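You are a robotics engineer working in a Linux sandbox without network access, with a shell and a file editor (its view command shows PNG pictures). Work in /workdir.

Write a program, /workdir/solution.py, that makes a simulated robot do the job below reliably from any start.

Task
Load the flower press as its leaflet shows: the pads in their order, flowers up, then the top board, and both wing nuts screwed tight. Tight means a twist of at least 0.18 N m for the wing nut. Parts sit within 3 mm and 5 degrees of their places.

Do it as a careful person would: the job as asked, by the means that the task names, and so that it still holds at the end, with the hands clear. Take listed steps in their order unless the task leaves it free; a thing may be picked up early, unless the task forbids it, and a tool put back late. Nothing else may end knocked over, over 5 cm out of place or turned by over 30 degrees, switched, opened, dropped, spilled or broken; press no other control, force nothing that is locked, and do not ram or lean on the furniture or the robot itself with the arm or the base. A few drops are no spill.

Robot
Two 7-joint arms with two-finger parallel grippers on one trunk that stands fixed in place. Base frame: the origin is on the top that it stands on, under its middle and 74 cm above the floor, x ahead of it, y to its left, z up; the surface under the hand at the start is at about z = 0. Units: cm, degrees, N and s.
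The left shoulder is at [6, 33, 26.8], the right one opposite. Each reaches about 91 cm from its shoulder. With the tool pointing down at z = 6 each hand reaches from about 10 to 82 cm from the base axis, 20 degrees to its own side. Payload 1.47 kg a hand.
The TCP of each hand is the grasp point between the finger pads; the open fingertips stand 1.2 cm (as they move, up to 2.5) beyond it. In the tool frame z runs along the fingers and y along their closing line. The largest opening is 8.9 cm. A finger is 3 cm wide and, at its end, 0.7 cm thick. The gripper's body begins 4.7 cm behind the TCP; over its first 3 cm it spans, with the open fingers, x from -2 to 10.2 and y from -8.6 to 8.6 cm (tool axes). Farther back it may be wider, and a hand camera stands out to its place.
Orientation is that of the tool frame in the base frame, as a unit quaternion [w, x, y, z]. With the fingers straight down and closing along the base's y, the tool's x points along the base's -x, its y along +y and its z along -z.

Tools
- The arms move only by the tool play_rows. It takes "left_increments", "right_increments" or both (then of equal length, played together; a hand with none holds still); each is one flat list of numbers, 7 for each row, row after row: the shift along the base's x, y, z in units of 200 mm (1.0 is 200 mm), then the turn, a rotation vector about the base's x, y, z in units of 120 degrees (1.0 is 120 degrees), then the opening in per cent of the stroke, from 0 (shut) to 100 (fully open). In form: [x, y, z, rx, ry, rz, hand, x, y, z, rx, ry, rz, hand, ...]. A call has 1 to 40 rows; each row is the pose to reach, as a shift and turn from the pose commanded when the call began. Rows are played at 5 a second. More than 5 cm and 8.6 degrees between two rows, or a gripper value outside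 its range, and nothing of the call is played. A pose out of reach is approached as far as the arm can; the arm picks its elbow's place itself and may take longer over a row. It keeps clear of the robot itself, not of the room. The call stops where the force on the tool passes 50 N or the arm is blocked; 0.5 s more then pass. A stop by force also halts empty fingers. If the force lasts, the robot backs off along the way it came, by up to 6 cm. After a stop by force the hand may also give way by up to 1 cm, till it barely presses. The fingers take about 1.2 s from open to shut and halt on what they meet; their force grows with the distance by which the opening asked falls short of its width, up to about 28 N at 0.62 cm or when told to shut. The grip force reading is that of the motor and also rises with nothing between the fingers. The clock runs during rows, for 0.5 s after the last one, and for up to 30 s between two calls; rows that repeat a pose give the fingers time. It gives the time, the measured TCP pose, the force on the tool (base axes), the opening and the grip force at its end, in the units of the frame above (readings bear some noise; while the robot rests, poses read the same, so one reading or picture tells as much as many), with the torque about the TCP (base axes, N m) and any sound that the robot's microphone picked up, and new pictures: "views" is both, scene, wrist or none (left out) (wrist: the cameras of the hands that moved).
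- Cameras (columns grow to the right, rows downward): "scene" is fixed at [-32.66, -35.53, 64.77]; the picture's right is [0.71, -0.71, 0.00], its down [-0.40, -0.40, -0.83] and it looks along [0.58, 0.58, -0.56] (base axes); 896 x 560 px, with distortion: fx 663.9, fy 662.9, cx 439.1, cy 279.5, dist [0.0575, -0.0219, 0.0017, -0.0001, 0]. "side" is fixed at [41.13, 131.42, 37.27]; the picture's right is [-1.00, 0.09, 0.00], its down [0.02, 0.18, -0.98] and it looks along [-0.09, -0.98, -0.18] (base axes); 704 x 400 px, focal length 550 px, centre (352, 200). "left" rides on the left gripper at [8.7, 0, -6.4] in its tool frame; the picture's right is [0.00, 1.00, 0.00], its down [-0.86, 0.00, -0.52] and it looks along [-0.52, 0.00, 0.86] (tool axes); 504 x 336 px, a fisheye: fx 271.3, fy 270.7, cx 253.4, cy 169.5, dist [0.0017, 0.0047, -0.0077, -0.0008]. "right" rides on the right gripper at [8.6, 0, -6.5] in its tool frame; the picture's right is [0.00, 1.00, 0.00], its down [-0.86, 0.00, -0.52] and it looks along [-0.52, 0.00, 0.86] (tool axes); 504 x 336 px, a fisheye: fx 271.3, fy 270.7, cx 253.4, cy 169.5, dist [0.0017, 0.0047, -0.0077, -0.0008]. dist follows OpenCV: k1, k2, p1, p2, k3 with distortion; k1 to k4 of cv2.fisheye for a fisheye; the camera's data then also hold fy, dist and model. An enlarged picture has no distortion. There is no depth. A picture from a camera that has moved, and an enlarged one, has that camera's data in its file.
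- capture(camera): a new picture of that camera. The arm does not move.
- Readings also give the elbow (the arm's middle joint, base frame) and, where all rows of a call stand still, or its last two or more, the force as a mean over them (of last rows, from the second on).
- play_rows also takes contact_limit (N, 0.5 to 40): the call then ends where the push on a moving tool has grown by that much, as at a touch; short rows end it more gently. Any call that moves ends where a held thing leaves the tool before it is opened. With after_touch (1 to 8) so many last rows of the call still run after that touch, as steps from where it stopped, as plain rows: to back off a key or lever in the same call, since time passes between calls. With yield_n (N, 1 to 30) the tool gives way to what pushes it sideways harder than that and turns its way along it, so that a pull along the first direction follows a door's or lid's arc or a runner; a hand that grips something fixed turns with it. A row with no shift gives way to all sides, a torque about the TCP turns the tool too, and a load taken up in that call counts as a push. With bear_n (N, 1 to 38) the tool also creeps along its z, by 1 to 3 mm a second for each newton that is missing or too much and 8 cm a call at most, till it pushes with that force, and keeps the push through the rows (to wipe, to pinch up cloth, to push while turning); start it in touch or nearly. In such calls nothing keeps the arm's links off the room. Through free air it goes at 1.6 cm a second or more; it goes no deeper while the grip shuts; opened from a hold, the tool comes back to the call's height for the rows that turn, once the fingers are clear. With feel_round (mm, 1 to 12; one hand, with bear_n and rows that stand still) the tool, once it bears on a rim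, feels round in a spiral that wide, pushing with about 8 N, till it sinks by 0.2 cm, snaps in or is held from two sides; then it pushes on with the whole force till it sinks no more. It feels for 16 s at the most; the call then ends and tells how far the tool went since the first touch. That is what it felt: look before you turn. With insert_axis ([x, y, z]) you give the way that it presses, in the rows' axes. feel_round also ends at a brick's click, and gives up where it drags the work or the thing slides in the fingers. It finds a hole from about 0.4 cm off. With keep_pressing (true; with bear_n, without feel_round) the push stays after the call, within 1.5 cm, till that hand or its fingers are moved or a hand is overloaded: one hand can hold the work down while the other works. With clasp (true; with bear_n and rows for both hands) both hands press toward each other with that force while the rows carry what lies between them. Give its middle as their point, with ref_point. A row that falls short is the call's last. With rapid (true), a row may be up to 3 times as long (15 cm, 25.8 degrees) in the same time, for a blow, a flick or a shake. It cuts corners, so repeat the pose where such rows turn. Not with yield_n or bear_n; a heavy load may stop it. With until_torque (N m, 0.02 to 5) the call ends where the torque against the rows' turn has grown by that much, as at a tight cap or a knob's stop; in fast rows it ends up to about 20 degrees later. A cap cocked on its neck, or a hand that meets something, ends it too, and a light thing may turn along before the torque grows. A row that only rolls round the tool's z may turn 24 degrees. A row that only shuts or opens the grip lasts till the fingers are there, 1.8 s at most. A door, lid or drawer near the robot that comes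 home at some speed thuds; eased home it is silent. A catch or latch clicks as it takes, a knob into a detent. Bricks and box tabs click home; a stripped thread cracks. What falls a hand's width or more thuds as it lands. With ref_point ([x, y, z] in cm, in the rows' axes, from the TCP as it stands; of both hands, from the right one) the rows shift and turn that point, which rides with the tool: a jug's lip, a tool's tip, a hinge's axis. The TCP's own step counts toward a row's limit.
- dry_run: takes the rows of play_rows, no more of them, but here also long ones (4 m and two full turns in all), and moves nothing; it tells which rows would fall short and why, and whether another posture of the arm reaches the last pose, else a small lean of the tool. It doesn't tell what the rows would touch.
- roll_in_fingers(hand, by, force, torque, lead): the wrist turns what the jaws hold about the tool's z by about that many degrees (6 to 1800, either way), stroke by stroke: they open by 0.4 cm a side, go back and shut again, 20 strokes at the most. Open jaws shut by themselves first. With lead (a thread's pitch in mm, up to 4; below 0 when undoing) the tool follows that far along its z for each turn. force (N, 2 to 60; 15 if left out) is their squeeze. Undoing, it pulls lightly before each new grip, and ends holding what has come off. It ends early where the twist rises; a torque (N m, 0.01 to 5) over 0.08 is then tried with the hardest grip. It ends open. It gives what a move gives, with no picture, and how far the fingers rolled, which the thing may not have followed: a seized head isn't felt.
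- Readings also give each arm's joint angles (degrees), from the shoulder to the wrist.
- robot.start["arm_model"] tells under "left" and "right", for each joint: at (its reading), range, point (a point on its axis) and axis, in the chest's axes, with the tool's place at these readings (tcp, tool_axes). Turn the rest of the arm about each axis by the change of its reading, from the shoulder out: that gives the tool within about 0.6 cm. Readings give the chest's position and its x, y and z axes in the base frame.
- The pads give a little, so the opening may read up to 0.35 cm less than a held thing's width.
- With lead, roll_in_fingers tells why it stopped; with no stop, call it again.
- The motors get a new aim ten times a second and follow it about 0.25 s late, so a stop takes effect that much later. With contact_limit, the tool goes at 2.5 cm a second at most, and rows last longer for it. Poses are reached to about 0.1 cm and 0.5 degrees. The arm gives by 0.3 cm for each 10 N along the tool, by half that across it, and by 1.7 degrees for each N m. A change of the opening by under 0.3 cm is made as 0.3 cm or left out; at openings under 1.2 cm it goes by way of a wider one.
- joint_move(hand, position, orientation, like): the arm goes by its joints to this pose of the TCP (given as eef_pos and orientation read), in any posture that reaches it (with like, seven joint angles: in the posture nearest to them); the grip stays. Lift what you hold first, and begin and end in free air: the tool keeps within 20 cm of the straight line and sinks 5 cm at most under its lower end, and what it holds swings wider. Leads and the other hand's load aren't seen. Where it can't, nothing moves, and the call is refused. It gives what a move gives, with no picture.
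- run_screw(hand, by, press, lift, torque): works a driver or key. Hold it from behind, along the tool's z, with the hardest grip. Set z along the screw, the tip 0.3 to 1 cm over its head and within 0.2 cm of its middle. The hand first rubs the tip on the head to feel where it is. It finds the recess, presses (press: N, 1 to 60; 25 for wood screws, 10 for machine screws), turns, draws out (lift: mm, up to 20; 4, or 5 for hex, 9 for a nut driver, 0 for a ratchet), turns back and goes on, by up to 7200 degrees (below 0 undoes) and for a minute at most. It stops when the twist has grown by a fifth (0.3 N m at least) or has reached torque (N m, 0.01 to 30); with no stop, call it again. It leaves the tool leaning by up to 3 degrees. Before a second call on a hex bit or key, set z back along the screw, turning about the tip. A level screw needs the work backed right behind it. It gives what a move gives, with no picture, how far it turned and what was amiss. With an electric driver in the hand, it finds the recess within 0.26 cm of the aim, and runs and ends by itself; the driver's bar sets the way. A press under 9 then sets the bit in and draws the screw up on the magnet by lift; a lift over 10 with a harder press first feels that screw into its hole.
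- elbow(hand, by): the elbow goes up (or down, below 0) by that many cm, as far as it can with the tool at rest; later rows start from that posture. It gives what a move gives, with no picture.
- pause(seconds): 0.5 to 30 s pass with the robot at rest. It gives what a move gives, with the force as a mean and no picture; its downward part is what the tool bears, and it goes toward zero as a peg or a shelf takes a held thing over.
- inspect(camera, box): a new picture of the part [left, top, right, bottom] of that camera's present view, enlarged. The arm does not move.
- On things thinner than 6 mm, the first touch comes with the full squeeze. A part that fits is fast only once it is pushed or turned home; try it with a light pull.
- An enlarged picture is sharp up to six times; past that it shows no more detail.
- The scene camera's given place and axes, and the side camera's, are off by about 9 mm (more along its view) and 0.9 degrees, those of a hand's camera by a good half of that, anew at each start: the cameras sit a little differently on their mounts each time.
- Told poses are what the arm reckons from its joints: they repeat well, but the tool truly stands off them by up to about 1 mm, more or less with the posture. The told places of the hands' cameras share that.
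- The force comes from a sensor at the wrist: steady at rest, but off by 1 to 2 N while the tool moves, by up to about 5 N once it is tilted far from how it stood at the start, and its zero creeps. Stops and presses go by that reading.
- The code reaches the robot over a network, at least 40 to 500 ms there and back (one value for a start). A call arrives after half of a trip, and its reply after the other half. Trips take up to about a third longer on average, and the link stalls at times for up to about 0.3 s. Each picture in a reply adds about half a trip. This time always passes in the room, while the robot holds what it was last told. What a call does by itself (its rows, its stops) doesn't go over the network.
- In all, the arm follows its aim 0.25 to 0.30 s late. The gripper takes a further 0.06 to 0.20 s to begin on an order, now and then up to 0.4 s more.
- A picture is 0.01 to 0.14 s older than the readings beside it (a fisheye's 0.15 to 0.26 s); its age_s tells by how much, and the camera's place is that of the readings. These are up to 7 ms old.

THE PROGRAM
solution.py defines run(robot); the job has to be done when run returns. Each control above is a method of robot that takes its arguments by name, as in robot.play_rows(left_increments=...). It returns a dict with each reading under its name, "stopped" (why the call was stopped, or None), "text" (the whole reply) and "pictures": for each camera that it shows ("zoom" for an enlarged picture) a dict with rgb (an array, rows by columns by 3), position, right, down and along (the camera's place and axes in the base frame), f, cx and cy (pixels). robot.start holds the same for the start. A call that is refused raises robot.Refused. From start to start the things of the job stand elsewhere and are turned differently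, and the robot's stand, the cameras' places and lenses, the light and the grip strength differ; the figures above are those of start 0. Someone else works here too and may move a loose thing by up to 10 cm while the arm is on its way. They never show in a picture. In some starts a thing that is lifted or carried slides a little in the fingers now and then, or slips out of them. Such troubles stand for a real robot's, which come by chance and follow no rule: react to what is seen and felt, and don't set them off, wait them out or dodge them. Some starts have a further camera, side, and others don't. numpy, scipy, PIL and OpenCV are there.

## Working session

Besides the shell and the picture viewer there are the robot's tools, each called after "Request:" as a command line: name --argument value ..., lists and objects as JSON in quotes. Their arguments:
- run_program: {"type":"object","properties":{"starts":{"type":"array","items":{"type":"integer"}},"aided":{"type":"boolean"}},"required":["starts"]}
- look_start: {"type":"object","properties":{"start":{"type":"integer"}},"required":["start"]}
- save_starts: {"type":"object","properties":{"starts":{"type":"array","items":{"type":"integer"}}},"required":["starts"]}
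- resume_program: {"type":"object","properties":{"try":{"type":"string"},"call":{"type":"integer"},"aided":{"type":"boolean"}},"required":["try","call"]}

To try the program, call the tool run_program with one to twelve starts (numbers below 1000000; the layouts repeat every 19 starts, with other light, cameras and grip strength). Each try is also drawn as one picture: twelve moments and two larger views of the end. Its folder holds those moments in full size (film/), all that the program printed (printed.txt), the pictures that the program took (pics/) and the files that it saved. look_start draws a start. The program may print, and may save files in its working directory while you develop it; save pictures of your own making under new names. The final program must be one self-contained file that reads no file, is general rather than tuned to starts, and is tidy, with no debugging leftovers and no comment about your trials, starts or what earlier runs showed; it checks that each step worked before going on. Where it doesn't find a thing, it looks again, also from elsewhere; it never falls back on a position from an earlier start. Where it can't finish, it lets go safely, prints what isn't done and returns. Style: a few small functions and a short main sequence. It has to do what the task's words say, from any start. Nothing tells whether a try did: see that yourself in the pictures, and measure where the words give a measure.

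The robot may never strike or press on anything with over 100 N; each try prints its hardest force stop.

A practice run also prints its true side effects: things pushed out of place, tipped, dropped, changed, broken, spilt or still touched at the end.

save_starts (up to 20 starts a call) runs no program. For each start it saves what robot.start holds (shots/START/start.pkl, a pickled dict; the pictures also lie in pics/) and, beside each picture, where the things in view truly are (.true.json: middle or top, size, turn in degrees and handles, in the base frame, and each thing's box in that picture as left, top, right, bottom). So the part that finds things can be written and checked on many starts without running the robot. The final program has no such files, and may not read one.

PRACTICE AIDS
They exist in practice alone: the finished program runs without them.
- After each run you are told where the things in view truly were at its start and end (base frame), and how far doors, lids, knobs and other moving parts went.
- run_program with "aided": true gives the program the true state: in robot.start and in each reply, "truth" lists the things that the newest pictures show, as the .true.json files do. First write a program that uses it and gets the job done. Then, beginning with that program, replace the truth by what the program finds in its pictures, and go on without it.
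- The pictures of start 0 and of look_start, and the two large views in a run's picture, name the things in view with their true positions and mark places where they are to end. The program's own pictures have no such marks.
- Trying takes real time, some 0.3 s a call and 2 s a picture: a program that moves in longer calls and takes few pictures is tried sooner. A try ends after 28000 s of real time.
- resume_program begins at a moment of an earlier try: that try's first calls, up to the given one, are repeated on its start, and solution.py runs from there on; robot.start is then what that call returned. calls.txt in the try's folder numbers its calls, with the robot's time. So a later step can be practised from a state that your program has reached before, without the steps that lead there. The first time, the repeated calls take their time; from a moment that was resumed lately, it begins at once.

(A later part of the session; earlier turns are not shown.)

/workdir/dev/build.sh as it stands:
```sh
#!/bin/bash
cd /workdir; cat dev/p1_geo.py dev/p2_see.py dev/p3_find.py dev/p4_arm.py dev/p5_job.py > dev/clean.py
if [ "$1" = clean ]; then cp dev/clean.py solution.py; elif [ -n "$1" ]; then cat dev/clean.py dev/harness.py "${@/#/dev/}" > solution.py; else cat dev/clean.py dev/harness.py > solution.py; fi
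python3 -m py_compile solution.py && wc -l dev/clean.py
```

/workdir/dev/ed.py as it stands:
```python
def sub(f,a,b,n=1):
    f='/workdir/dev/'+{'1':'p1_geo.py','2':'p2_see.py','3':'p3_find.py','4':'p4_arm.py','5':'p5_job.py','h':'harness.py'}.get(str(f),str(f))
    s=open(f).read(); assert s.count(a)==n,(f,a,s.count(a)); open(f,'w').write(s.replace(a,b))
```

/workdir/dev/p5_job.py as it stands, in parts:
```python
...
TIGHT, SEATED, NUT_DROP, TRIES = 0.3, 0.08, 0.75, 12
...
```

```bash
cd /workdir; grep -B14 -A3 "^Setback" runs/053_start101/trace.txt | cut -c1-250; echo; echo ======105;  grep -B12 -A2 "^Setback" runs/053_start105/trace.txt | cut -c1-250; echo; echo ======109;  grep -B12 -A2 "^Setback" runs/053_start109/trace.txt | cut -c1-250; grep -c refused runs/053*/trace.txt
```

```text
702.3 look_again [0.8s] press [ 30.15 -13.6    4.  ] y-6 t0 F err [-0.25  0.   -0.  ] y-0.3 t0
   . 706.2 l feel<approach<pick<relocate [ 30.14 -13.6    8.29] yaw -6 lean 0 F [ 0.4  0.5 -0.5] Mz 0.01 gap 7.96 J [ 60  21   3 114  -2  44  58]  
   . 708.0 l feel<pick<relocate<tighten [ 30.15 -13.59   5.35] yaw -6 lean 0 F [ 0.6  0.6 -0.3] Mz 0.00 gap 7.96 J [ 61  25   1 115  -1  40  57]  
   . 709.4 l grip<close_on<pick<relocate [ 30.15 -13.57   5.33] yaw -6 lean 0 F [ 0.2  1.2 -0.4] Mz -0.01 gap 5.64 J [ 61  25   1 115  -1  40  57]  
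   . 710.6 l move<rise<pick<relocate [ 30.12 -13.56   9.81] yaw -6 lean 0 F [ 0.6  0.5 -4.3] Mz -0.01 gap 5.64 J [ 61  20   2 114  -1  46  57]  
   . 712.9 l travel<put<relocate<tighten [29.97  3.93  9.82] yaw 0 lean 0 F [ 0.8  0.8 -4.3] Mz -0.01 gap 5.64 J [ 53  -5  -2 146   0  38  51]  
   . 715.4 l feel<put<relocate<tighten [29.96  3.9   6.11] yaw 0 lean 0 F [ 0.5  0.7 -2.8] Mz 0.00 gap 5.60 J [ 52   1  -2 148   0  31  50] row 10 (left hand): the force on the tool changed by as much as  
   . 717.4 l grip<release<put<relocate [30.04  4.06  6.11] yaw 0 lean 0 F [ 0.6  0.6 -0.5] Mz 0.00 gap 7.36 J [ 52   1  -2 148   0  31  50]  
   . 718.8 l move<rise<release<put [29.98  4.02 14.06] yaw 0 lean 0 F [ 0.7  0.5 -0.4] Mz -0.02 gap 7.36 J [ 52 -11  -1 144   0  47  51]  
718.8 tighten [4.8s] ==> False {'end': 1}
   . 720.7 l travel<travel<survey [27.39 23.06 20.01] yaw -0 lean 14 F [ 0.6  0.6 -0.3] Mz -0.03 gap 7.36 J [ 17 -63   0 169  11  63  13]  
   ! refused left travel<travel<survey [24.79 41.99 26.  ] joint_move was refused: it found no way there; nothing moved
   . 722.2 l travel<travel<travel<survey [26.09 32.52 23.02] yaw -4 lean 22 F [ 0.8  0.7 -0.3] Mz -0.05 gap 7.36 J [-18 -81   0 171  17  77 -22]  
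   ! refused left travel<travel<travel<survey [24.79 41.99 26.  ] joint_move was refused: it found no way there; nothing moved
Setback: the left arm finds no way
   . 723.5 l grip<release<let_go [26.1  32.51 23.01] yaw -4 lean 22 F [ 0.8  0.7 -0.3] Mz -0.05 gap 8.88 J [-18 -81   0 171  17  77 -22]  
   . 724.5 r grip<release<let_go [ 51.57 -33.02  49.8 ] yaw -0 lean 10 F [0.3 0.2 0.5] Mz -0.03 gap 8.88 J [ 7 -5 -6 80 -1 95  1]  
   . 725.8 l travel<survey [26.09 44.59 26.06] yaw 17 lean 27 F [ 0.6  0.8 -0.6] Mz -0.03 gap 8.88 J [-39 -82   0 170  11  67 -24]  

======105
      cornfl [38.55 44.25  1.27] y-1 t2 err [-0.15  0.15 -0.03] y-0.3 t0
      wing n [24.18 10.04  1.92] y-175 t2 err [-0.02  0.24  0.02] y-0.0 t0
      wing n [23.   -1.61  1.12] y79 t1 err [0.   0.29 0.02] y0.7 t0
145.6 set_out_base [0.0s] ==> True {}
145.6 plan [0.7s] buttercup pad left grasp [ 0.    0.    2.28 -0.    0.    0.  ] w5.6 goal [ 33.56 -13.8    1.6 ] y17 t0
   . 149.0 l move<rise<approach<pick [21.31 -2.59 13.99] yaw 211 lean 0 F [ 0.1 -0.1 -0.5] Mz 0.02 gap 2.48 J [ 67  -8   0 142   0  47 -82]  
   . 150.9 l grip<approach<pick<load [21.31 -2.59 13.99] yaw 211 lean 0 F [ 0.   0.  -0.4] Mz 0.02 gap 7.01 J [ 67  -8   0 142   0  47 -82]  
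   . 154.1 l travel<approach<pick<load [37.88 17.35 13.99] yaw -1 lean 1 F [-0.1 -0.2 -0.2] Mz 0.02 gap 7.01 J [ 29 -14  -2 148  -1  47  26]  
   . 155.4 pic 15 look<look_again<approach<pick
155.4 look_again [0.2s] butter [37.81 17.18  1.25] y-1 t0 F err [-0.19  0.08 -0.05] y-0.5 t0
   . 160.1 l feel<approach<pick<load [37.83 17.18  6.06] yaw -1 lean 0 F [ 0.1  0.  -0.1] Mz 0.01 gap 7.01 J [ 28  -3  -2 152   0  31  25]  
   . 162.3 l feel<pick<load [37.81 17.23  3.51] yaw -1 lean 0 F [-0.1 -0.2  1.1] Mz 0.03 gap 7.04 J [ 28   2  -2 153   0  25  25] row 6 (left hand): the force on the tool changed by as much as w 
Setback: the hand met something over the buttercup pad
   . 164.0 l grip<release<let_go [37.81 17.24  3.51] yaw -1 lean 0 F [ 0.  -0.3 -0.2] Mz 0.02 gap 8.88 J [ 28   2  -2 153   0  25  25]  
   . 165.8 l move<rise<release<let_go [37.8  17.2  14.04] yaw -1 lean 0 F [ 0.2 -0.2  0. ] Mz 0.01 gap 8.88 J [ 28 -15  -1 148   0  47  25]  

======109
      dog ro [33.91 28.17  1.26] y1 t1 err [ 0.11 -0.03 -0.04] y0.4 t0
      wing n [13.39 12.23  1.39] y173 t43 err [-0.01  0.03 -0.01] y0.9 t44
      wing n [12.97  6.32  1.14] y136 t3 err [-0.03 -0.08  0.04] y0.3 t0
131.4 set_out_base [0.0s] ==> True {}
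131.4 plan [0.7s] buttercup pad left grasp [ 0.    0.    2.28 -0.    0.    0.  ] w5.6 goal [30.17 -9.28  1.6 ] y42 t0
   . 133.5 l move<rise<approach<pick [15.12  4.33 14.  ] yaw -49 lean 0 F [0.1 0.4 0. ] Mz 0.01 gap 2.49 J [ 70 -27   2 158   1  49  23]  
   . 134.9 l grip<approach<pick<load [15.13  4.32 14.  ] yaw -49 lean 0 F [0.1 0.4 0.1] Mz 0.00 gap 6.99 J [ 70 -27   2 158   1  49  23]  
   . 136.5 l travel<approach<pick<load [34.19 19.22 13.97] yaw 1 lean 0 F [ 0.1  0.2 -0.4] Mz 0.00 gap 6.99 J [ 27 -24  -1 156  -1  48  28]  
   . 137.6 pic 15 look<look_again<approach<pick
137.6 look_again [0.2s] butter [34.08 19.11  1.25] y1 t0 F err [ 0.08 -0.09 -0.05] y0.3 t0
   . 141.7 l feel<approach<pick<load [34.07 19.12  6.07] yaw 1 lean 0 F [0.2 0.2 0.2] Mz 0.01 gap 6.99 J [ 27 -10   0 161  -1  30  28]  
   . 143.7 l feel<pick<load [34.06 19.11  3.54] yaw 1 lean 0 F [0.1 0.1 1.3] Mz 0.00 gap 6.99 J [ 26  -5   0 161  -1  24  28] row 6 (left hand): the force on the tool changed by as much as w 
Setback: the hand met something over the buttercup pad
   . 144.9 l grip<release<let_go [34.06 19.12  3.53] yaw 1 lean 0 F [0.2 0.  0.1] Mz 0.01 gap 8.87 J [ 26  -5   0 161  -1  24  28]  
   . 146.5 l move<rise<release<let_go [34.11 19.11 14.04] yaw 1 lean 0 F [0.5 0.  0. ] Mz 0.00 gap 8.87 J [ 26 -24   0 156   0  48  28]  
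runs/053_start101/trace.txt:2
runs/053_start104/trace.txt:0
runs/053_start105/trace.txt:0
runs/053_start109/trace.txt:0
runs/053_start78/trace.txt:0
runs/053_start88/trace.txt:0
```

```bash
cd /workdir; grep "plan \|==>\|Setback" runs/053_start109/trace.txt | cut -c1-170
```

```text
47.6 plan [0.1s] press left grasp [ -7.4    0.01   5.49  23.51 -23.51  87.75] w0.8 goal [ 32. -14.   0.] y0 t0
78.9 set_out_base [0.6s] ==> False {}
131.4 set_out_base [0.0s] ==> True {}
131.4 plan [0.7s] buttercup pad left grasp [ 0.    0.    2.28 -0.    0.    0.  ] w5.6 goal [30.17 -9.28  1.6 ] y42 t0
Setback: the hand met something over the buttercup pad
185.4 plan [0.6s] buttercup pad left grasp [ -1.29  -0.     2.55  31.26  -0.   177.27] w5.6 goal [30.19 -9.3   1.6 ] y42 t0
217.3 load [1.2s] ==> True {'name': 'buttercup pad'}
217.3 plan [0.7s] cornflower pad left grasp [ 0.    0.    2.28 -0.    0.    0.  ] w5.6 goal [30.17 -9.3   2.5 ] y42 t0
250.6 load [1.3s] ==> True {'name': 'cornflower pad'}
250.6 plan [0.7s] dog rose pad left grasp [ 0.    0.    2.28 -0.    0.    0.  ] w5.6 goal [30.22 -9.49  3.4 ] y42 t0
281.6 load [1.4s] ==> True {'name': 'dog rose pad'}
281.6 plan [0.8s] plain pad left grasp [ 0.    0.    2.28 -0.    0.    0.  ] w5.6 goal [30.22 -9.53  4.3 ] y42 t0
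312.0 load [1.4s] ==> True {'name': 'plain pad'}
312.0 plan [0.5s] top board left grasp [ 2.    0.    2.28 -0.    0.    0.  ] w5.6 goal [30.31 -9.49  5.2 ] y42 t0
339.1 load [1.3s] ==> True {'name': 'top board'}
339.1 plan [0.0s] wing nut none
339.1 plan [0.4s] wing nut left grasp [ -0.65   0.     4.13  -0.   -15.     0.  ] w0.4 goal [32.5 10.   0.8] y90 t0
373.8 start_nut [1.2s] ==> False {'end': -1}
431.1 plan [0.0s] wing nut left grasp [ 0.    0.    2.71 -0.    0.    0.  ] w1.8 goal [ 24.76 -14.42   7.25] y90 t0
538.0 start_nut [2.1s] ==> True {'end': -1}
538.0 plan [0.0s] wing nut none
538.0 plan [0.7s] wing nut none
538.0 plan [0.1s] wing nut left grasp [  2.49   0.45   2.03  98.38  17.11 148.99] w0.0 goal [12.1   8.98  0.59] y-7 t43
556.7 start_nut [1.7s] ==> False {'end': 1}
607.3 plan [0.0s] wing nut none
607.3 plan [0.7s] wing nut none
607.3 plan [0.1s] wing nut left grasp [  -1.57    2.56   -0.4   -39.18 -119.39  -51.87] w0.0 goal [11.72  8.25  0.73] y-64 t95
630.7 start_nut [1.8s] ==> False {'end': 1}
682.8 plan [0.0s] wing nut none
682.8 plan [0.8s] wing nut right grasp [  0.     2.1    1.55 -69.28  69.28  69.28] w3.9 goal [30.5  10.    1.68] y90 t90
724.6 start_nut [1.6s] ==> False {'end': 1}
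774.8 plan [0.0s] wing nut none
774.8 plan [0.6s] wing nut none
774.8 plan [0.1s] wing nut left grasp [  1.04   3.12   0.66 -82.87 -66.11 -84.87] w0.0 goal [28.33  2.27  1.72] y95 t93
796.7 start_nut [1.5s] ==> False {'end': 1}
845.9 plan [0.0s] wing nut none
845.9 plan [0.4s] wing nut left grasp [  0.     2.1    1.55 -69.28 -69.28 -69.28] w3.9 goal [24.5   3.    0.47] y-101 t33
874.8 start_nut [1.2s] ==> False {'end': 1}
924.8 plan [0.0s] wing nut left grasp [ 0.    0.    2.71 -0.    0.    0.  ] w1.8 goal [36.02 -4.57  7.25] y90 t0
1035.2 start_nut [1.8s] ==> True {'end': 1}
1035.2 plan [0.0s] press left grasp [ 0.    0.    5.33 -0.    0.    0.  ] w5.8 goal [32.  11.   0.8] y0 t0
1058.0 tighten [1.1s] ==> False {'end': -1}
1226.2 tighten [1.4s] ==> True {'end': -1}
1361.9 tighten [1.1s] ==> True {'end': 1}
```

```bash
cd /workdir; for s in 105 109; do grep "butter \[\|^Setback" runs/053_start$s/trace.txt | cut -c1-170; done
```

```text
      butter [37.89 17.3   1.24] y-1 t0 err [-0.11  0.2  -0.06] y-0.4 t0
      butter [37.88 17.3   1.27] y-1 t0 err [-0.12  0.2  -0.03] y-0.4 t0
155.4 look_again [0.2s] butter [37.81 17.18  1.25] y-1 t0 F err [-0.19  0.08 -0.05] y-0.5 t0
Setback: the hand met something over the buttercup pad
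      butter [32.34 19.69  1.26] y0 t0 err [-0.06  0.19 -0.04] y0.3 t0
223.2 look_again [0.2s] butter [32.23 19.61  1.25] y0 t0 F err [-0.17  0.11 -0.05] y0.2 t0
      butter [34.13 19.2   1.25] y1 t0 err [ 0.13 -0.   -0.05] y0.4 t0
      butter [34.13 19.19  1.28] y1 t0 err [ 0.13 -0.01 -0.02] y0.4 t0
137.6 look_again [0.2s] butter [34.08 19.11  1.25] y1 t0 F err [ 0.08 -0.09 -0.05] y0.3 t0
Setback: the hand met something over the buttercup pad
      butter [28.59 20.85  1.26] y3 t0 err [ 0.09 -0.05 -0.04] y0.4 t0
193.2 look_again [0.2s] butter [28.6  20.9   1.25] y3 t0 F err [ 0.1   0.   -0.05] y0.4 t0
```

```bash
cd /workdir/dev; python3 - <<'E'
from ed import sub
sub(5, "TIGHT, SEATED, NUT_DROP, TRIES = 0.3, 0.08, 0.75, 12", "TIGHT, SEATED, NUT_DROP, TRIES = 0.3, 0.08, 0.75, 16")
E
./build.sh clean; mkdir -p bak54; cp p?_*.py bak54/
```

```text
1302 dev/clean.py
```

Request:
run_program --starts '[112,113,114,115,116,117,118,119,120,121,122,123]' --aided false

```text
start 112: the program ran to its end; ended at 992 s after 484 calls; force stops 0; side effects: none; picture: runs/054_start112/film.png
truly, at the start (base frame, cm): press base middle [21.4, 34.3, 4.8], turned -92.0 degrees; buttercup pad middle [38.1, 24.0, 1.3], turned 1.0 degrees; cornflower pad middle [37.6, 51.0, 1.3], turned 1.0 degrees; dog rose pad middle [37.9, 33.0, 1.3], turned 1.0 degrees; plain pad middle [37.8, 42.0, 1.3], turned 1.0 degrees; top board middle [31.5, 7.6, 1.2], turned 85.0 degrees; wing nut middle [22.7, 1.5, 1.1], turned 137.0 degrees; wing nut middle [23.4, 9.5, 1.4], turned 72.0 degrees; welcome sign middle [66.7, -6.4, 2.5], turned -90.0 degrees; leaflet middle [60.4, 32.9, 13.3], turned -90.0 degrees; craft board middle [33.0, 33.3, 0.4], turned -89.0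 degrees
truly, at the end (base frame, cm): press base middle [30.1, 4.1, 4.0], turned 178.0 degrees; buttercup pad middle [30.2, 4.0, 2.0], turned -2.0 degrees; cornflower pad middle [30.1, 4.0, 2.9], turned -2.0 degrees; dog rose pad middle [30.2, 4.1, 3.8], turned -2.0 degrees; plain pad middle [30.1, 4.1, 4.7], turned -2.0 degrees; top board middle [30.1, 4.0, 5.8], turned -2.0 degrees; wing nut middle [22.7, 4.4, 7.5], turned -55.0 degrees; wing nut middle [37.5, 3.8, 7.5], turned -91.0 degrees; craft board middle [33.0, 33.3, 0.4], turned -89.0 degrees; welcome sign middle [66.7, -6.4, 2.5], turned -90.0 degrees; leaflet middle [60.4, 32.9, 13.3], turned -90.0 degrees
The press is loaded and tight.

start 113: the program ran to its end; ended at 1273 s after 625 calls; force stops 0; side effects: none; picture: runs/054_start113/film.png
truly, at the start (base frame, cm): press base middle [21.4, 22.5, 4.8], turned -88.0 degrees; buttercup pad middle [37.1, 12.5, 1.3], turned 2.0 degrees; cornflower pad middle [36.2, 39.4, 1.3], turned 2.0 degrees; dog rose pad middle [36.8, 21.4, 1.3], turned 2.0 degrees; plain pad middle [36.5, 30.4, 1.3], turned 2.0 degrees; top board middle [36.0, -5.0, 1.1], turned -123.0 degrees; wing nut middle [20.1, -8.3, 1.1], turned -103.0 degrees; wing nut middle [19.0, 10.0, 1.9], turned -167.0 degrees; leaflet middle [60.4, 22.9, 13.3], turned -90.0 degrees; craft board middle [31.9, 21.7, 0.4], turned -88.0 degrees
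truly, at the end (base frame, cm): press base middle [30.0, 4.1, 4.8], turned 177.0 degrees; buttercup pad middle [30.0, 4.0, 2.8], turned -3.0 degrees; cornflower pad middle [30.0, 4.0, 3.7], turned -3.0 degrees; dog rose pad middle [30.0, 4.0, 4.6], turned -3.0 degrees; plain pad middle [30.0, 4.0, 5.5], turned -3.0 degrees; top board middle [30.0, 4.0, 6.6], turned -3.0 degrees; wing nut middle [22.6, 4.4, 8.3], turned 96.0 degrees; wing nut middle [37.4, 3.8, 8.3], turned 61.0 degrees; craft board middle [31.8, 21.7, 0.4], turned -88.0 degrees; leaflet middle [60.4, 22.9, 13.3], turned -90.0 degrees; welcome sign middle [66.7, -16.4, 2.5], turned -90.0 degrees
Setback: stopped in row 4 (left hand): the held thing left the tool; the commanded pose is now the measured one
Setback: the left arm fell short: stopped (left hand): the held thing left the tool; the commanded pose is now the measured one
Setback: the hand met something over the dog rose pad
The press is loaded and tight.

start 114: the program ran to its end; ended at 1338 s after 775 calls; force stops 0; side effects: none; picture: runs/054_start114/film.png
truly, at the start (base frame, cm): press base middle [18.3, 18.9, 4.8], turned -90.0 degrees; buttercup pad middle [33.7, 8.4, 1.3], turned 0.0 degrees; cornflower pad middle [33.7, 35.4, 1.3], turned 0.0 degrees; dog rose pad middle [33.7, 17.4, 1.3], turned 0.0 degrees; plain pad middle [33.7, 26.4, 1.3], turned 0.0 degrees; top board middle [38.3, -7.7, 1.2], turned -84.0 degrees; wing nut middle [14.6, -11.6, 1.1], turned -155.0 degrees; wing nut middle [22.1, -3.1, 1.9], turned 19.0 degrees; leaflet middle [55.4, 17.9, 13.3], turned -90.0 degrees; craft board middle [28.8, 17.8, 0.4], turned -90.0 degrees
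truly, at the end (base frame, cm): press base middle [34.9, -20.9, 2.8], turned -67.0 degrees; buttercup pad middle [33.2, -21.7, 2.8], turned -67.0 degrees; cornflower pad middle [34.1, -21.3, 2.8], turned -67.0 degrees; dog rose pad middle [34.9, -20.9, 2.8], turned -67.0 degrees; plain pad middle [35.7, -20.5, 2.8], turned -67.0 degrees; top board middle [36.7, -20.2, 2.8], turned -67.0 degrees; wing nut middle [23.4, -11.3, 0.9], turned -71.0 degrees; wing nut middle [35.4, -12.7, 2.7], turned 114.0 degrees; craft board middle [28.8, 17.8, 0.4], turned -90.0 degrees; leaflet middle [55.4, 17.9, 13.3], turned -90.0 degrees
Setback: the hand met something over the cornflower pad
Setback: the left arm fell short: stopped (left hand): the held thing left the tool; the commanded pose is now the measured one
Setback: the left arm fell short: stopped (left hand): the held thing left the tool; the commanded pose is now the measured one
Setback: no hand gets at the wing nut
Setback: a wing nut is not in sight
Setback: a wing nut is not in sight
Setback: a wing nut is not in sight
Setback: the press is not to be seen as it should be
Setback: the press is not to be seen as it should be
Setback: the press is not to be seen as it should be
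Setback: the press is not to be seen as it should be
Setback: the press is not to be seen as it should be
Setback: the press is not to be seen as it should be
Not done: start the second wing nut, tighten the first wing nut, tighten the second wing nut

start 115: the program ran to its end; ended at 1076 s after 558 calls; force stops 0; side effects: none; picture: runs/054_start115/film.png
truly, at the start (base frame, cm): press base middle [21.5, 30.8, 4.8], turned 76.0 degrees; buttercup pad middle [38.1, 18.9, 1.3], turned 0.0 degrees; cornflower pad middle [38.3, 45.9, 1.3], turned 0.0 degrees; dog rose pad middle [17.8, -1.8, 0.5], turned 170.0 degrees; plain pad middle [38.2, 36.9, 1.3], turned 0.0 degrees; top board middle [38.0, 9.9, 1.4], turned 0.0 degrees; wing nut middle [24.7, 9.6, 1.9], turned -169.0 degrees; wing nut middle [41.2, -3.4, 1.1], turned -62.0 degrees; leaflet middle [60.3, 27.7, 13.3], turned -88.0 degrees; welcome sign middle [66.7, -11.4, 2.5], turned -90.0 degrees; craft board middle [33.2, 28.3, 0.4], turned -90.0 degrees
truly, at the end (base frame, cm): press base middle [31.8, 0.9, 4.0], turned -3.0 degrees; buttercup pad middle [31.9, 1.0, 2.0], turned -3.0 degrees; cornflower pad middle [31.8, 0.9, 2.9], turned -3.0 degrees; dog rose pad middle [31.9, 1.0, 3.8], turned -3.0 degrees; plain pad middle [31.9, 0.9, 4.7], turned -3.0 degrees; top board middle [31.9, 1.0, 5.8], turned -3.0 degrees; wing nut middle [39.2, 0.6, 7.5], turned 98.0 degrees; wing nut middle [24.4, 1.3, 7.5], turned 116.0 degrees; craft board middle [33.2, 28.3, 0.4], turned -90.0 degrees; leaflet middle [60.3, 27.7, 13.3], turned -88.0 degrees; welcome sign middle [66.7, -11.4, 2.5], turned -90.0 degrees
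Setback: stopped in row 4 (left hand): the held thing left the tool; the commanded pose is now the measured one
Setback: the left arm fell short: stopped (left hand): the held thing left the tool; the commanded pose is now the measured one
Setback: stopped in row 4 (left hand): the held thing left the tool; the commanded pose is now the measured one
The press is loaded and tight.

start 116: the program ran to its end; ended at 1006 s after 446 calls; force stops 0; side effects: none; picture: runs/054_start116/film.png
truly, at the start (base frame, cm): press base middle [13.0, 17.4, 4.5], turned -35.0 degrees; buttercup pad middle [33.4, 7.9, 1.3], turned -2.0 degrees; cornflower pad middle [34.2, 34.9, 1.3], turned -2.0 degrees; dog rose pad middle [33.7, 16.9, 1.3], turned -2.0 degrees; plain pad middle [33.9, 25.9, 1.3], turned -2.0 degrees; top board middle [36.0, -13.1, 0.6], turned 16.0 degrees; wing nut middle [20.5, -12.5, 1.1], turned -35.0 degrees; wing nut middle [22.3, -0.6, 1.9], turned 74.0 degrees; leaflet middle [55.4, 17.9, 13.3], turned -90.0 degrees; craft board middle [28.7, 17.5, 0.4], turned -92.0 degrees; welcome sign middle [61.7, -21.4, 2.5], turned -90.0 degrees
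truly, at the end (base frame, cm): press base middle [30.4, 4.1, 4.8], turned 178.0 degrees; buttercup pad middle [30.4, 4.0, 2.8], turned -2.0 degrees; cornflower pad middle [30.3, 4.1, 3.7], turned -2.0 degrees; dog rose pad middle [30.3, 4.1, 4.6], turned -2.0 degrees; plain pad middle [30.3, 4.1, 5.5], turned 178.0 degrees; top board middle [30.3, 4.1, 6.6], turned -2.0 degrees; wing nut middle [37.8, 3.8, 8.3], turned 159.0 degrees; wing nut middle [23.0, 4.4, 8.3], turned -68.0 degrees; craft board middle [28.7, 17.5, 0.4], turned -92.0 degrees; leaflet middle [55.4, 17.9, 13.3], turned -90.0 degrees; welcome sign middle [61.7, -21.4, 2.5], turned -90.0 degrees
The press is loaded and tight.

start 117: the program ran to its end; ended at 1839 s after 1042 calls; force stops 0; side effects: none; picture: runs/054_start117/film.png
truly, at the start (base frame, cm): press base middle [14.7, 12.4, 4.7], turned 127.0 degrees; buttercup pad middle [33.3, 9.4, 1.3], turned 2.0 degrees; cornflower pad middle [32.5, 36.4, 1.3], turned 2.0 degrees; dog rose pad middle [33.1, 18.4, 1.3], turned 2.0 degrees; plain pad middle [32.8, 27.4, 1.3], turned 2.0 degrees; top board middle [34.5, -9.4, 1.1], turned -113.0 degrees; wing nut middle [15.8, -12.0, 1.1], turned -110.0 degrees; wing nut middle [22.0, -3.6, 1.9], turned -174.0 degrees; leaflet middle [55.1, 17.9, 13.3], turned -89.0 degrees; welcome sign middle [61.7, -21.4, 2.5], turned -90.0 degrees; craft board middle [28.1, 18.6, 0.4], turned -88.0 degrees
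truly, at the end (base frame, cm): press base middle [30.3, 3.8, 4.8], turned 177.0 degrees; buttercup pad middle [30.3, 3.7, 2.8], turned -3.0 degrees; cornflower pad middle [30.3, 3.7, 3.7], turned -3.0 degrees; dog rose pad middle [30.3, 3.7, 4.6], turned -3.0 degrees; plain pad middle [30.3, 3.7, 5.5], turned -3.0 degrees; top board middle [30.3, 3.8, 6.6], turned -2.0 degrees; wing nut middle [37.7, 3.4, 8.3], turned 115.0 degrees; wing nut middle [22.9, 4.2, 8.3], turned -72.0 degrees; craft board middle [28.1, 18.6, 0.4], turned -88.0 degrees; leaflet middle [55.1, 17.9, 13.3], turned -89.0 degrees; welcome sign middle [61.7, -21.4, 2.5], turned -90.0 degrees
Setback: stopped in row 4 (left hand): the held thing left the tool; the commanded pose is now the measured one
Setback: stopped in row 4 (left hand): the held thing left the tool; the commanded pose is now the measured one
Setback: the left arm fell short: stopped (left hand): the held thing left the tool; the commanded pose is now the measured one
Setback: the left arm finds no way
Setback: the left arm fell short: stopped (left hand): the held thing left the tool; the commanded pose is now the measured one
Setback: a wing nut is not in sight
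Setback: a wing nut is not in sight
Setback: the press is not to be seen as it should be
Setback: the press is not to be seen as it should be
The press is loaded and tight.

start 118: the program ran to its end; ended at 857 s after 440 calls; force stops 0; side effects: none; picture: runs/054_start118/film.png
truly, at the start (base frame, cm): press base middle [18.8, 17.8, 4.7], turned -92.0 degrees; buttercup pad middle [38.2, 19.1, 1.3], turned 0.0 degrees; cornflower pad middle [38.0, 46.1, 1.3], turned 0.0 degrees; dog rose pad middle [38.2, 28.1, 1.3], turned 0.0 degrees; plain pad middle [38.1, 37.1, 1.3], turned 0.0 degrees; top board middle [38.3, 10.1, 1.4], turned 0.0 degrees; wing nut middle [25.0, 6.5, 1.9], turned 0.0 degrees; wing nut middle [25.3, 0.1, 1.1], turned -108.0 degrees; leaflet middle [60.4, 27.9, 13.3], turned -90.0 degrees; craft board middle [33.2, 28.5, 0.4], turned -90.0 degrees; welcome sign middle [66.7, -11.4, 2.5], turned -90.0 degrees
truly, at the end (base frame, cm): press base middle [34.2, 9.7, 4.8], turned 177.0 degrees; buttercup pad middle [34.3, 9.7, 2.8], turned -4.0 degrees; cornflower pad middle [34.3, 9.7, 3.7], turned -4.0 degrees; dog rose pad middle [34.2, 9.7, 4.6], turned -4.0 degrees; plain pad middle [34.2, 9.7, 5.5], turned -4.0 degrees; top board middle [34.2, 9.7, 6.6], turned -4.0 degrees; wing nut middle [41.6, 9.2, 8.3], turned -124.0 degrees; wing nut middle [26.8, 10.1, 8.3], turned 82.0 degrees; craft board middle [33.2, 28.5, 0.4], turned -90.0 degrees; leaflet middle [60.4, 27.9, 13.3], turned -90.0 degrees; welcome sign middle [66.7, -11.4, 2.5], turned -90.0 degrees
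The press is loaded and tight.

start 119: the program ran to its end; ended at 1094 s after 489 calls; force stops 0; side effects: none; picture: runs/054_start119/film.png
truly, at the start (base frame, cm): press base middle [15.5, -10.5, 4.4], turned -75.0 degrees; buttercup pad middle [33.7, 8.4, 1.3], turned 0.0 degrees; cornflower pad middle [33.7, 35.4, 1.3], turned 0.0 degrees; dog rose pad middle [14.4, 18.4, 1.3], turned 50.0 degrees; plain pad middle [33.7, 26.4, 1.3], turned 0.0 degrees; top board middle [33.7, -0.6, 1.4], turned 0.0 degrees; wing nut middle [24.9, -9.2, 1.1], turned 86.0 degrees; wing nut middle [35.2, -9.6, 1.1], turned 135.0 degrees; leaflet middle [55.4, 17.9, 13.3], turned -90.0 degrees; craft board middle [28.8, 17.8, 0.4], turned -90.0 degrees; welcome sign middle [61.7, -21.4, 2.5], turned -90.0 degrees
truly, at the end (base frame, cm): press base middle [30.3, 4.0, 4.8], turned -3.0 degrees; buttercup pad middle [30.3, 4.1, 2.8], turned -3.0 degrees; cornflower pad middle [30.3, 4.1, 3.7], turned -3.0 degrees; dog rose pad middle [30.2, 4.1, 4.6], turned -3.0 degrees; plain pad middle [30.2, 4.1, 5.5], turned -3.0 degrees; top board middle [30.2, 4.1, 6.6], turned -3.0 degrees; wing nut middle [37.7, 3.7, 8.3], turned -74.0 degrees; wing nut middle [22.9, 4.4, 8.3], turned -61.0 degrees; craft board middle [28.8, 17.8, 0.4], turned -90.0 degrees; leaflet middle [55.4, 17.9, 13.3], turned -90.0 degrees; welcome sign middle [61.7, -21.4, 2.5], turned -90.0 degrees
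The press is loaded and tight.

start 120: the program ran to its end; ended at 1015 s after 530 calls; force stops 0; side effects: none; picture: runs/054_start120/film.png
truly, at the start (base frame, cm): press base middle [22.4, 22.7, 4.8], turned -90.0 degrees; buttercup pad middle [37.7, 12.1, 1.3], turned 0.0 degrees; cornflower pad middle [37.9, 39.1, 1.3], turned 0.0 degrees; dog rose pad middle [37.8, 21.1, 1.3], turned 0.0 degrees; plain pad middle [37.9, 30.1, 1.3], turned 0.0 degrees; top board middle [34.4, 2.1, 1.4], turned -173.0 degrees; wing nut middle [20.0, 2.6, 1.9], turned -154.0 degrees; wing nut middle [21.3, -3.6, 1.1], turned -15.0 degrees; leaflet middle [60.4, 22.9, 13.3], turned -90.0 degrees; craft board middle [32.9, 21.6, 0.4], turned -90.0 degrees
truly, at the end (base frame, cm): press base middle [30.0, 4.1, 4.8], turned 178.0 degrees; buttercup pad middle [30.1, 4.1, 2.8], turned -2.0 degrees; cornflower pad middle [30.1, 4.1, 3.7], turned -2.0 degrees; dog rose pad middle [30.0, 4.1, 4.6], turned -2.0 degrees; plain pad middle [30.0, 4.1, 5.5], turned -2.0 degrees; top board middle [30.1, 4.1, 6.6], turned -2.0 degrees; wing nut middle [37.4, 3.9, 8.3], turned 108.0 degrees; wing nut middle [22.6, 4.4, 8.3], turned 98.0 degrees; craft board middle [32.9, 21.6, 0.4], turned -90.0 degrees; leaflet middle [60.4, 22.9, 13.3], turned -90.0 degrees; welcome sign middle [66.7, -16.4, 2.5], turned -90.0 degrees
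Setback: the hand met something over the buttercup pad
The press is loaded and tight.

start 121: the program ran to its end; ended at 1612 s after 754 calls; force stops 0; side effects: none; picture: runs/054_start121/film.png
truly, at the start (base frame, cm): press base middle [18.3, 18.9, 4.8], turned -90.0 degrees; buttercup pad middle [33.7, 8.4, 1.3], turned 0.0 degrees; cornflower pad middle [34.0, 37.5, 1.3], turned 0.0 degrees; dog rose pad middle [33.7, 17.4, 1.3], turned 0.0 degrees; plain pad middle [33.7, 26.4, 1.3], turned 0.0 degrees; top board middle [31.4, -8.1, 1.2], turned 147.0 degrees; wing nut middle [11.6, -5.7, 0.8], turned 107.0 degrees; wing nut middle [17.0, -11.5, 1.1], turned -52.0 degrees; leaflet middle [55.4, 17.9, 13.3], turned -90.0 degrees; craft board middle [28.8, 17.8, 0.4], turned -90.0 degrees; welcome sign middle [61.7, -21.4, 2.5], turned -90.0 degrees
truly, at the end (base frame, cm): press base middle [30.3, 2.7, 4.8], turned -5.0 degrees; buttercup pad middle [30.4, 2.6, 2.8], turned -5.0 degrees; cornflower pad middle [30.3, 2.7, 3.7], turned -5.0 degrees; dog rose pad middle [30.3, 2.7, 4.6], turned -5.0 degrees; plain pad middle [30.3, 2.7, 5.5], turned -5.0 degrees; top board middle [30.3, 2.7, 6.6], turned -5.0 degrees; wing nut middle [37.7, 2.1, 8.3], turned 130.0 degrees; wing nut middle [23.0, 3.3, 8.3], turned 142.0 degrees; craft board middle [28.8, 17.8, 0.4], turned -90.0 degrees; leaflet middle [55.4, 17.9, 13.3], turned -90.0 degrees; welcome sign middle [61.7, -21.4, 2.5], turned -90.0 degrees
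Setback: the hand met something over the dog rose pad
Setback: the left arm finds no way
The press is loaded and tight.

start 122: the program ran to its end; ended at 926 s after 480 calls; force stops 0; side effects: none; picture: runs/054_start122/film.png
truly, at the start (base frame, cm): press base middle [22.3, 33.7, 4.8], turned -89.0 degrees; buttercup pad middle [37.9, 23.5, 1.3], turned 1.0 degrees; cornflower pad middle [37.3, 50.5, 1.3], turned 1.0 degrees; dog rose pad middle [37.7, 32.5, 1.3], turned 1.0 degrees; plain pad middle [37.5, 41.5, 1.3], turned 1.0 degrees; top board middle [37.0, 7.9, 1.2], turned -107.0 degrees; wing nut middle [19.9, 18.2, 1.9], turned -146.0 degrees; wing nut middle [20.1, 2.4, 1.1], turned 95.0 degrees; craft board middle [32.8, 32.8, 0.4], turned -89.0 degrees; leaflet middle [60.4, 32.9, 13.3], turned -90.0 degrees; welcome sign middle [66.7, -6.4, 2.5], turned -90.0 degrees
truly, at the end (base frame, cm): press base middle [30.2, 4.1, 4.0], turned -2.0 degrees; buttercup pad middle [30.2, 4.0, 2.0], turned -1.0 degrees; cornflower pad middle [30.2, 4.0, 2.9], turned -1.0 degrees; dog rose pad middle [30.2, 4.0, 3.8], turned -1.0 degrees; plain pad middle [30.2, 4.0, 4.7], turned -1.0 degrees; top board middle [30.2, 4.0, 5.8], turned -2.0 degrees; wing nut middle [37.5, 3.9, 7.5], turned 84.0 degrees; wing nut middle [22.8, 4.3, 7.5], turned -81.0 degrees; craft board middle [32.8, 32.8, 0.4], turned -89.0 degrees; leaflet middle [60.4, 32.9, 13.3], turned -90.0 degrees; welcome sign middle [66.7, -6.4, 2.5], turned -90.0 degrees
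The press is loaded and tight.

start 123: the program ran to its end; ended at 831 s after 438 calls; force stops 0; side effects: none; picture: runs/054_start123/film.png
truly, at the start (base frame, cm): press base middle [21.3, 24.3, 4.8], turned -88.0 degrees; buttercup pad middle [37.0, 14.3, 1.3], turned 2.0 degrees; cornflower pad middle [36.2, 41.3, 1.3], turned 2.0 degrees; dog rose pad middle [36.7, 23.3, 1.3], turned 2.0 degrees; plain pad middle [36.5, 32.3, 1.3], turned 2.0 degrees; top board middle [37.2, -2.0, 1.2], turned 59.0 degrees; wing nut middle [21.3, 7.7, 1.9], turned 29.0 degrees; wing nut middle [21.2, -5.3, 1.1], turned -107.0 degrees; leaflet middle [60.4, 22.9, 13.3], turned -90.0 degrees; welcome sign middle [66.7, -16.4, 2.5], turned -90.0 degrees; craft board middle [31.8, 23.6, 0.4], turned -88.0 degrees
truly, at the end (base frame, cm): press base middle [32.3, 5.8, 4.8], turned 178.0 degrees; buttercup pad middle [32.2, 5.8, 2.8], turned -2.0 degrees; cornflower pad middle [32.3, 5.8, 3.7], turned -2.0 degrees; dog rose pad middle [32.3, 5.8, 4.6], turned -2.0 degrees; plain pad middle [32.3, 5.8, 5.5], turned -2.0 degrees; top board middle [32.3, 5.8, 6.6], turned -2.0 degrees; wing nut middle [39.7, 5.5, 8.3], turned -108.0 degrees; wing nut middle [24.9, 6.1, 8.3], turned 106.0 degrees; craft board middle [31.8, 23.6, 0.4], turned -88.0 degrees; leaflet middle [60.4, 22.9, 13.3], turned -90.0 degrees; welcome sign middle [66.7, -16.4, 2.5], turned -90.0 degrees
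The press is loaded and tight.
```

View /workdir/runs/054_start114/film.png

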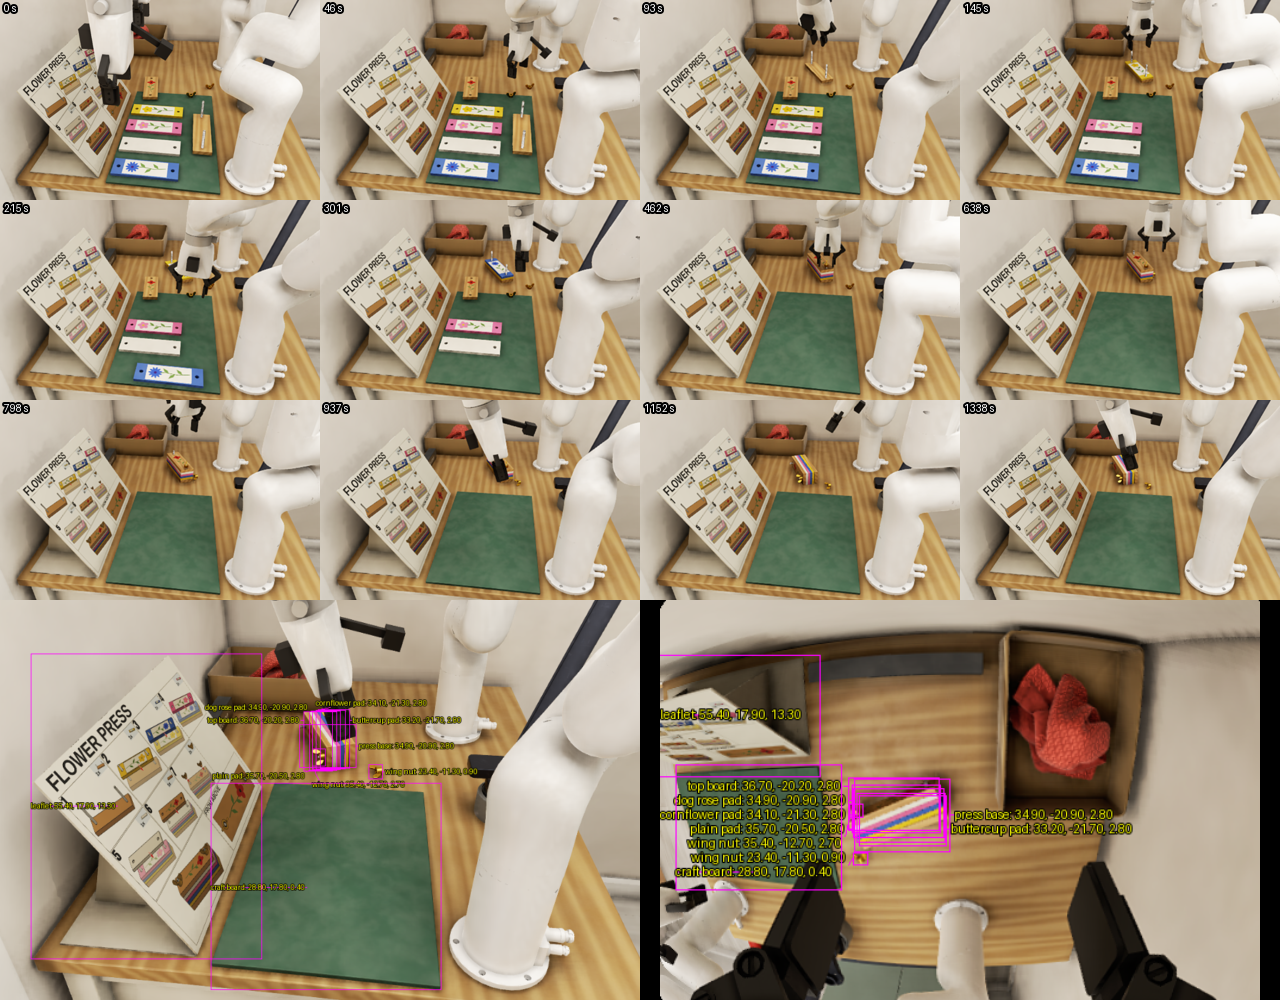

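View /workdir/runs/054_start117/film.png

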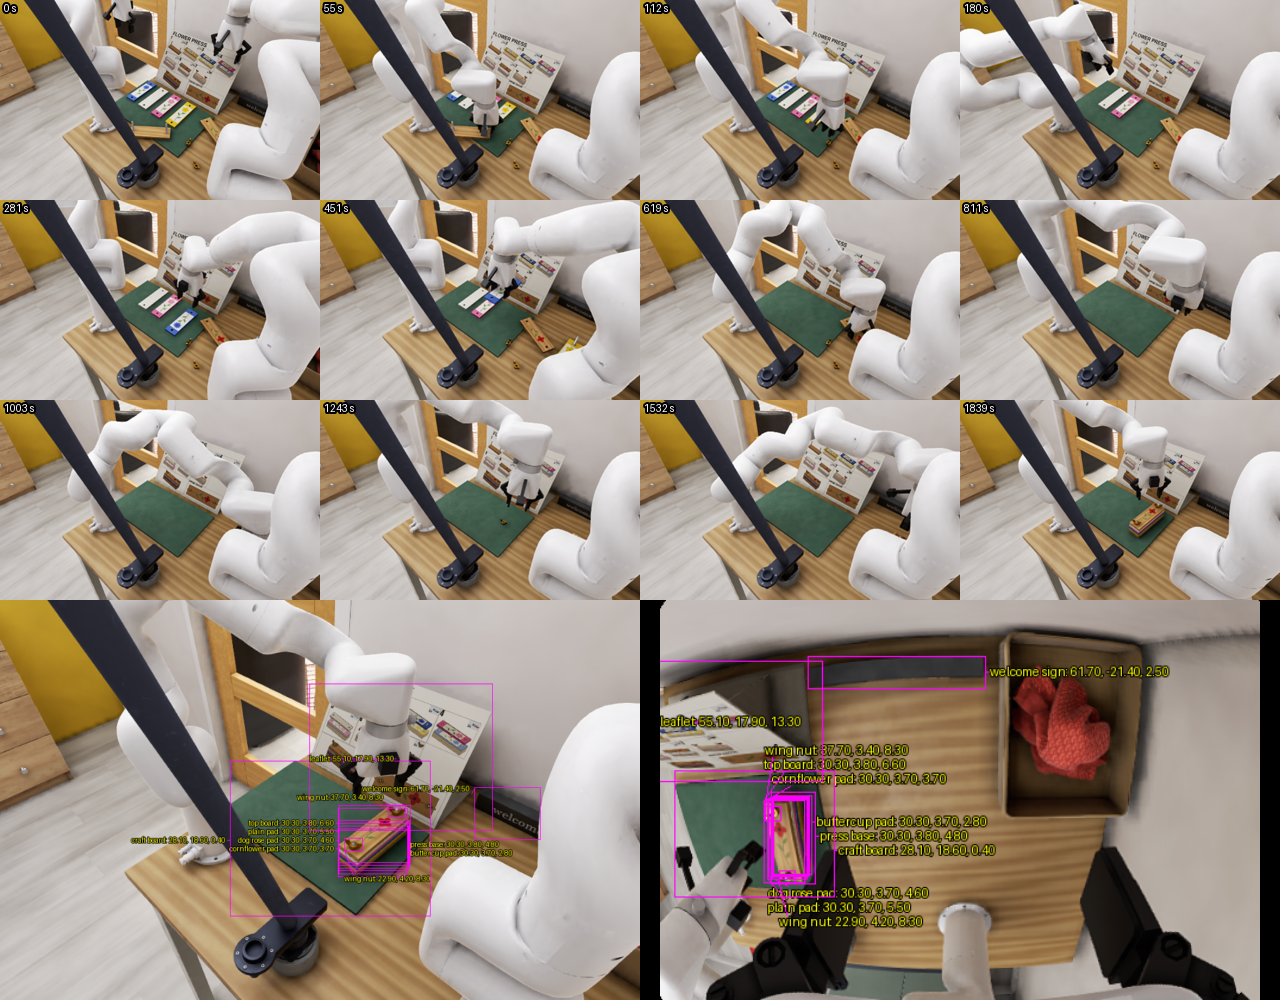

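```bash
cd /workdir; ls runs/054_start114/pics | head -5; ls runs/054_start114/pics | wc -l; awk '{printf "%s:%d:%s ", $1,$2,substr($4,1,2)} NR%20==0{print ""}' runs/054_start114/calls.txt | sed -n 9,26p
```

```text
000_left.json
000_left.png
000_right.json
000_right.png
000_scene.json
326
161:266:pl 162:268:jo 163:269:pa 164:269:ca 165:272:jo 166:273:pa 167:273:ca 168:275:jo 169:277:jo 170:278:pa 171:278:ca 172:281:jo 173:282:pa 174:282:ca 175:284:jo 176:286:jo 177:288:pa 178:288:ca 179:300:jo 180:302:jo 
181:303:pa 182:303:in 183:304:pl 184:306:jo 185:307:pa 186:307:in 187:310:pl 188:311:pl 189:315:jo 190:316:pa 191:316:ca 192:320:pl 193:322:pl 194:324:pl 195:325:pl 196:327:jo 197:329:jo 198:330:pa 199:330:ca 200:333:pl 
201:333:pl 202:337:pl 203:338:pl 204:340:pl 205:341:jo 206:342:pa 207:342:ca 208:344:pl 209:346:jo 210:348:jo 211:349:pa 212:349:ca 213:353:pl 214:355:pl 215:356:pl 216:357:pl 217:359:jo 218:361:jo 219:362:pa 220:362:ca 
221:364:pl 222:365:pl 223:368:pl 224:369:pl 225:370:pl 226:371:jo 227:372:pa 228:373:ca 229:374:pl 230:377:jo 231:378:pa 232:378:ca 233:382:pl 234:384:pl 235:385:pl 236:387:pl 237:389:jo 238:390:pa 239:390:ca 240:392:pl 
241:393:pl 242:396:pl 243:397:pl 244:398:pl 245:399:jo 246:400:pa 247:400:ca 248:402:pl 249:405:jo 250:406:pa 251:406:in 252:410:pl 253:412:pl 254:413:pl 255:415:pl 256:418:jo 257:419:pa 258:419:in 259:420:pl 260:422:pl 
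261:422:pl 262:425:pl 263:427:pl 264:428:pl 265:429:pl 266:430:jo 267:431:pa 268:431:in 269:436:jo 270:438:pl 271:440:pl 272:441:pl 273:443:pl 274:446:pl 275:448:pl 276:450:pl 277:452:pl 278:455:pl 279:457:pl 280:459:pl 
281:461:pl 282:463:pl 283:466:pl 284:467:pl 285:469:pl 286:471:pl 287:474:pl 288:475:pl 289:477:pl 290:479:pl 291:482:pl 292:484:pl 293:486:pl 294:488:pl 295:491:pl 296:492:pl 297:494:pl 298:496:pl 299:499:pl 300:501:pl 
301:503:pl 302:504:pl 303:507:pl 304:508:pl 305:509:pl 306:510:pl 307:511:pl 308:513:jo 309:514:pa 310:514:ca 311:516:pl 312:519:jo 313:520:pa 314:520:in 315:524:pl 316:526:pl 317:528:pl 318:529:pl 319:531:jo 320:532:pl 
321:533:pl 322:534:pl 323:536:jo 324:538:jo 325:539:jo 326:542:jo 327:543:pa 328:543:ca 329:545:jo 330:547:jo 331:548:pa 332:548:ca 333:550:jo 334:551:jo 335:552:pa 336:553:ca 337:556:jo 338:557:pa 339:557:ca 340:559:jo 
341:561:jo 342:562:pa 343:562:ca 344:573:jo 345:576:jo 346:577:pa 347:577:in 348:580:jo 349:581:pa 350:582:in 351:585:jo 352:586:pa 353:586:in 354:590:pl 355:591:pl 356:592:pl 357:594:jo 358:596:jo 359:597:jo 360:599:jo 
361:600:pa 362:601:ca 363:603:jo 364:605:jo 365:606:pa 366:606:ca 367:608:jo 368:610:pa 369:610:ca 370:613:jo 371:614:pa 372:614:ca 373:616:jo 374:617:pa 375:617:ca 376:627:jo 377:629:jo 378:630:pa 379:630:in 380:633:jo 
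381:634:pa 382:634:in 383:637:jo 384:638:pa 385:638:in 386:642:pl 387:644:pl 388:647:jo 389:648:pa 390:648:in 391:652:pl 392:654:pl 393:659:pl 394:660:pl 395:662:pl 396:663:jo 397:665:jo 398:667:jo 399:669:jo 400:670:pa 
401:670:ca 402:672:jo 403:674:jo 404:676:pa 405:676:ca 406:677:jo 407:679:jo 408:680:pa 409:680:ca 410:683:jo 411:684:pa 412:684:ca 413:687:jo 414:688:pa 415:688:ca 416:699:jo 417:701:jo 418:702:pa 419:702:in 420:705:jo 
421:706:pa 422:706:in 423:710:jo 424:711:pa 425:711:in 426:713:pl 427:715:jo 428:716:pa 429:716:in 430:718:pl 431:719:pl 432:721:jo 433:723:jo 434:724:jo 435:726:jo 436:727:pa 437:727:ca 438:730:jo 439:731:pa 440:731:ca 
441:733:jo 442:735:jo 443:736:pa 444:736:ca 445:740:jo 446:741:pa 447:741:ca 448:743:jo 449:744:pa 450:745:ca 451:755:jo 452:757:jo 453:758:pa 454:758:in 455:761:jo 456:762:pa 457:762:in 458:767:jo 459:768:pa 460:768:in 
461:770:pl 462:772:jo 463:773:pa 464:773:in 465:775:pl 466:776:pl 467:778:jo 468:779:jo 469:781:jo 470:783:jo 471:784:pa 472:784:ca 473:786:jo 474:789:jo 475:790:pa 476:790:ca 477:792:jo 478:793:jo 479:794:pa 480:795:ca 
481:797:jo 482:800:jo 483:801:pa 484:801:ca 485:803:jo 486:804:pa 487:804:ca 488:814:jo 489:816:jo 490:817:pa 491:817:in 492:820:jo 493:821:pa 494:821:in 495:827:jo 496:828:pa 497:828:in 498:830:pl 499:831:jo 500:832:pa 
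501:832:in 502:835:pl 503:835:pl 504:837:jo 505:839:jo 506:841:jo 507:843:jo 508:844:pa 509:844:ca 510:847:jo 511:849:jo 512:850:pa 513:850:ca 514:851:jo 515:854:jo 516:855:pa 517:855:ca 518:859:jo 519:860:pa 520:860:ca 
```

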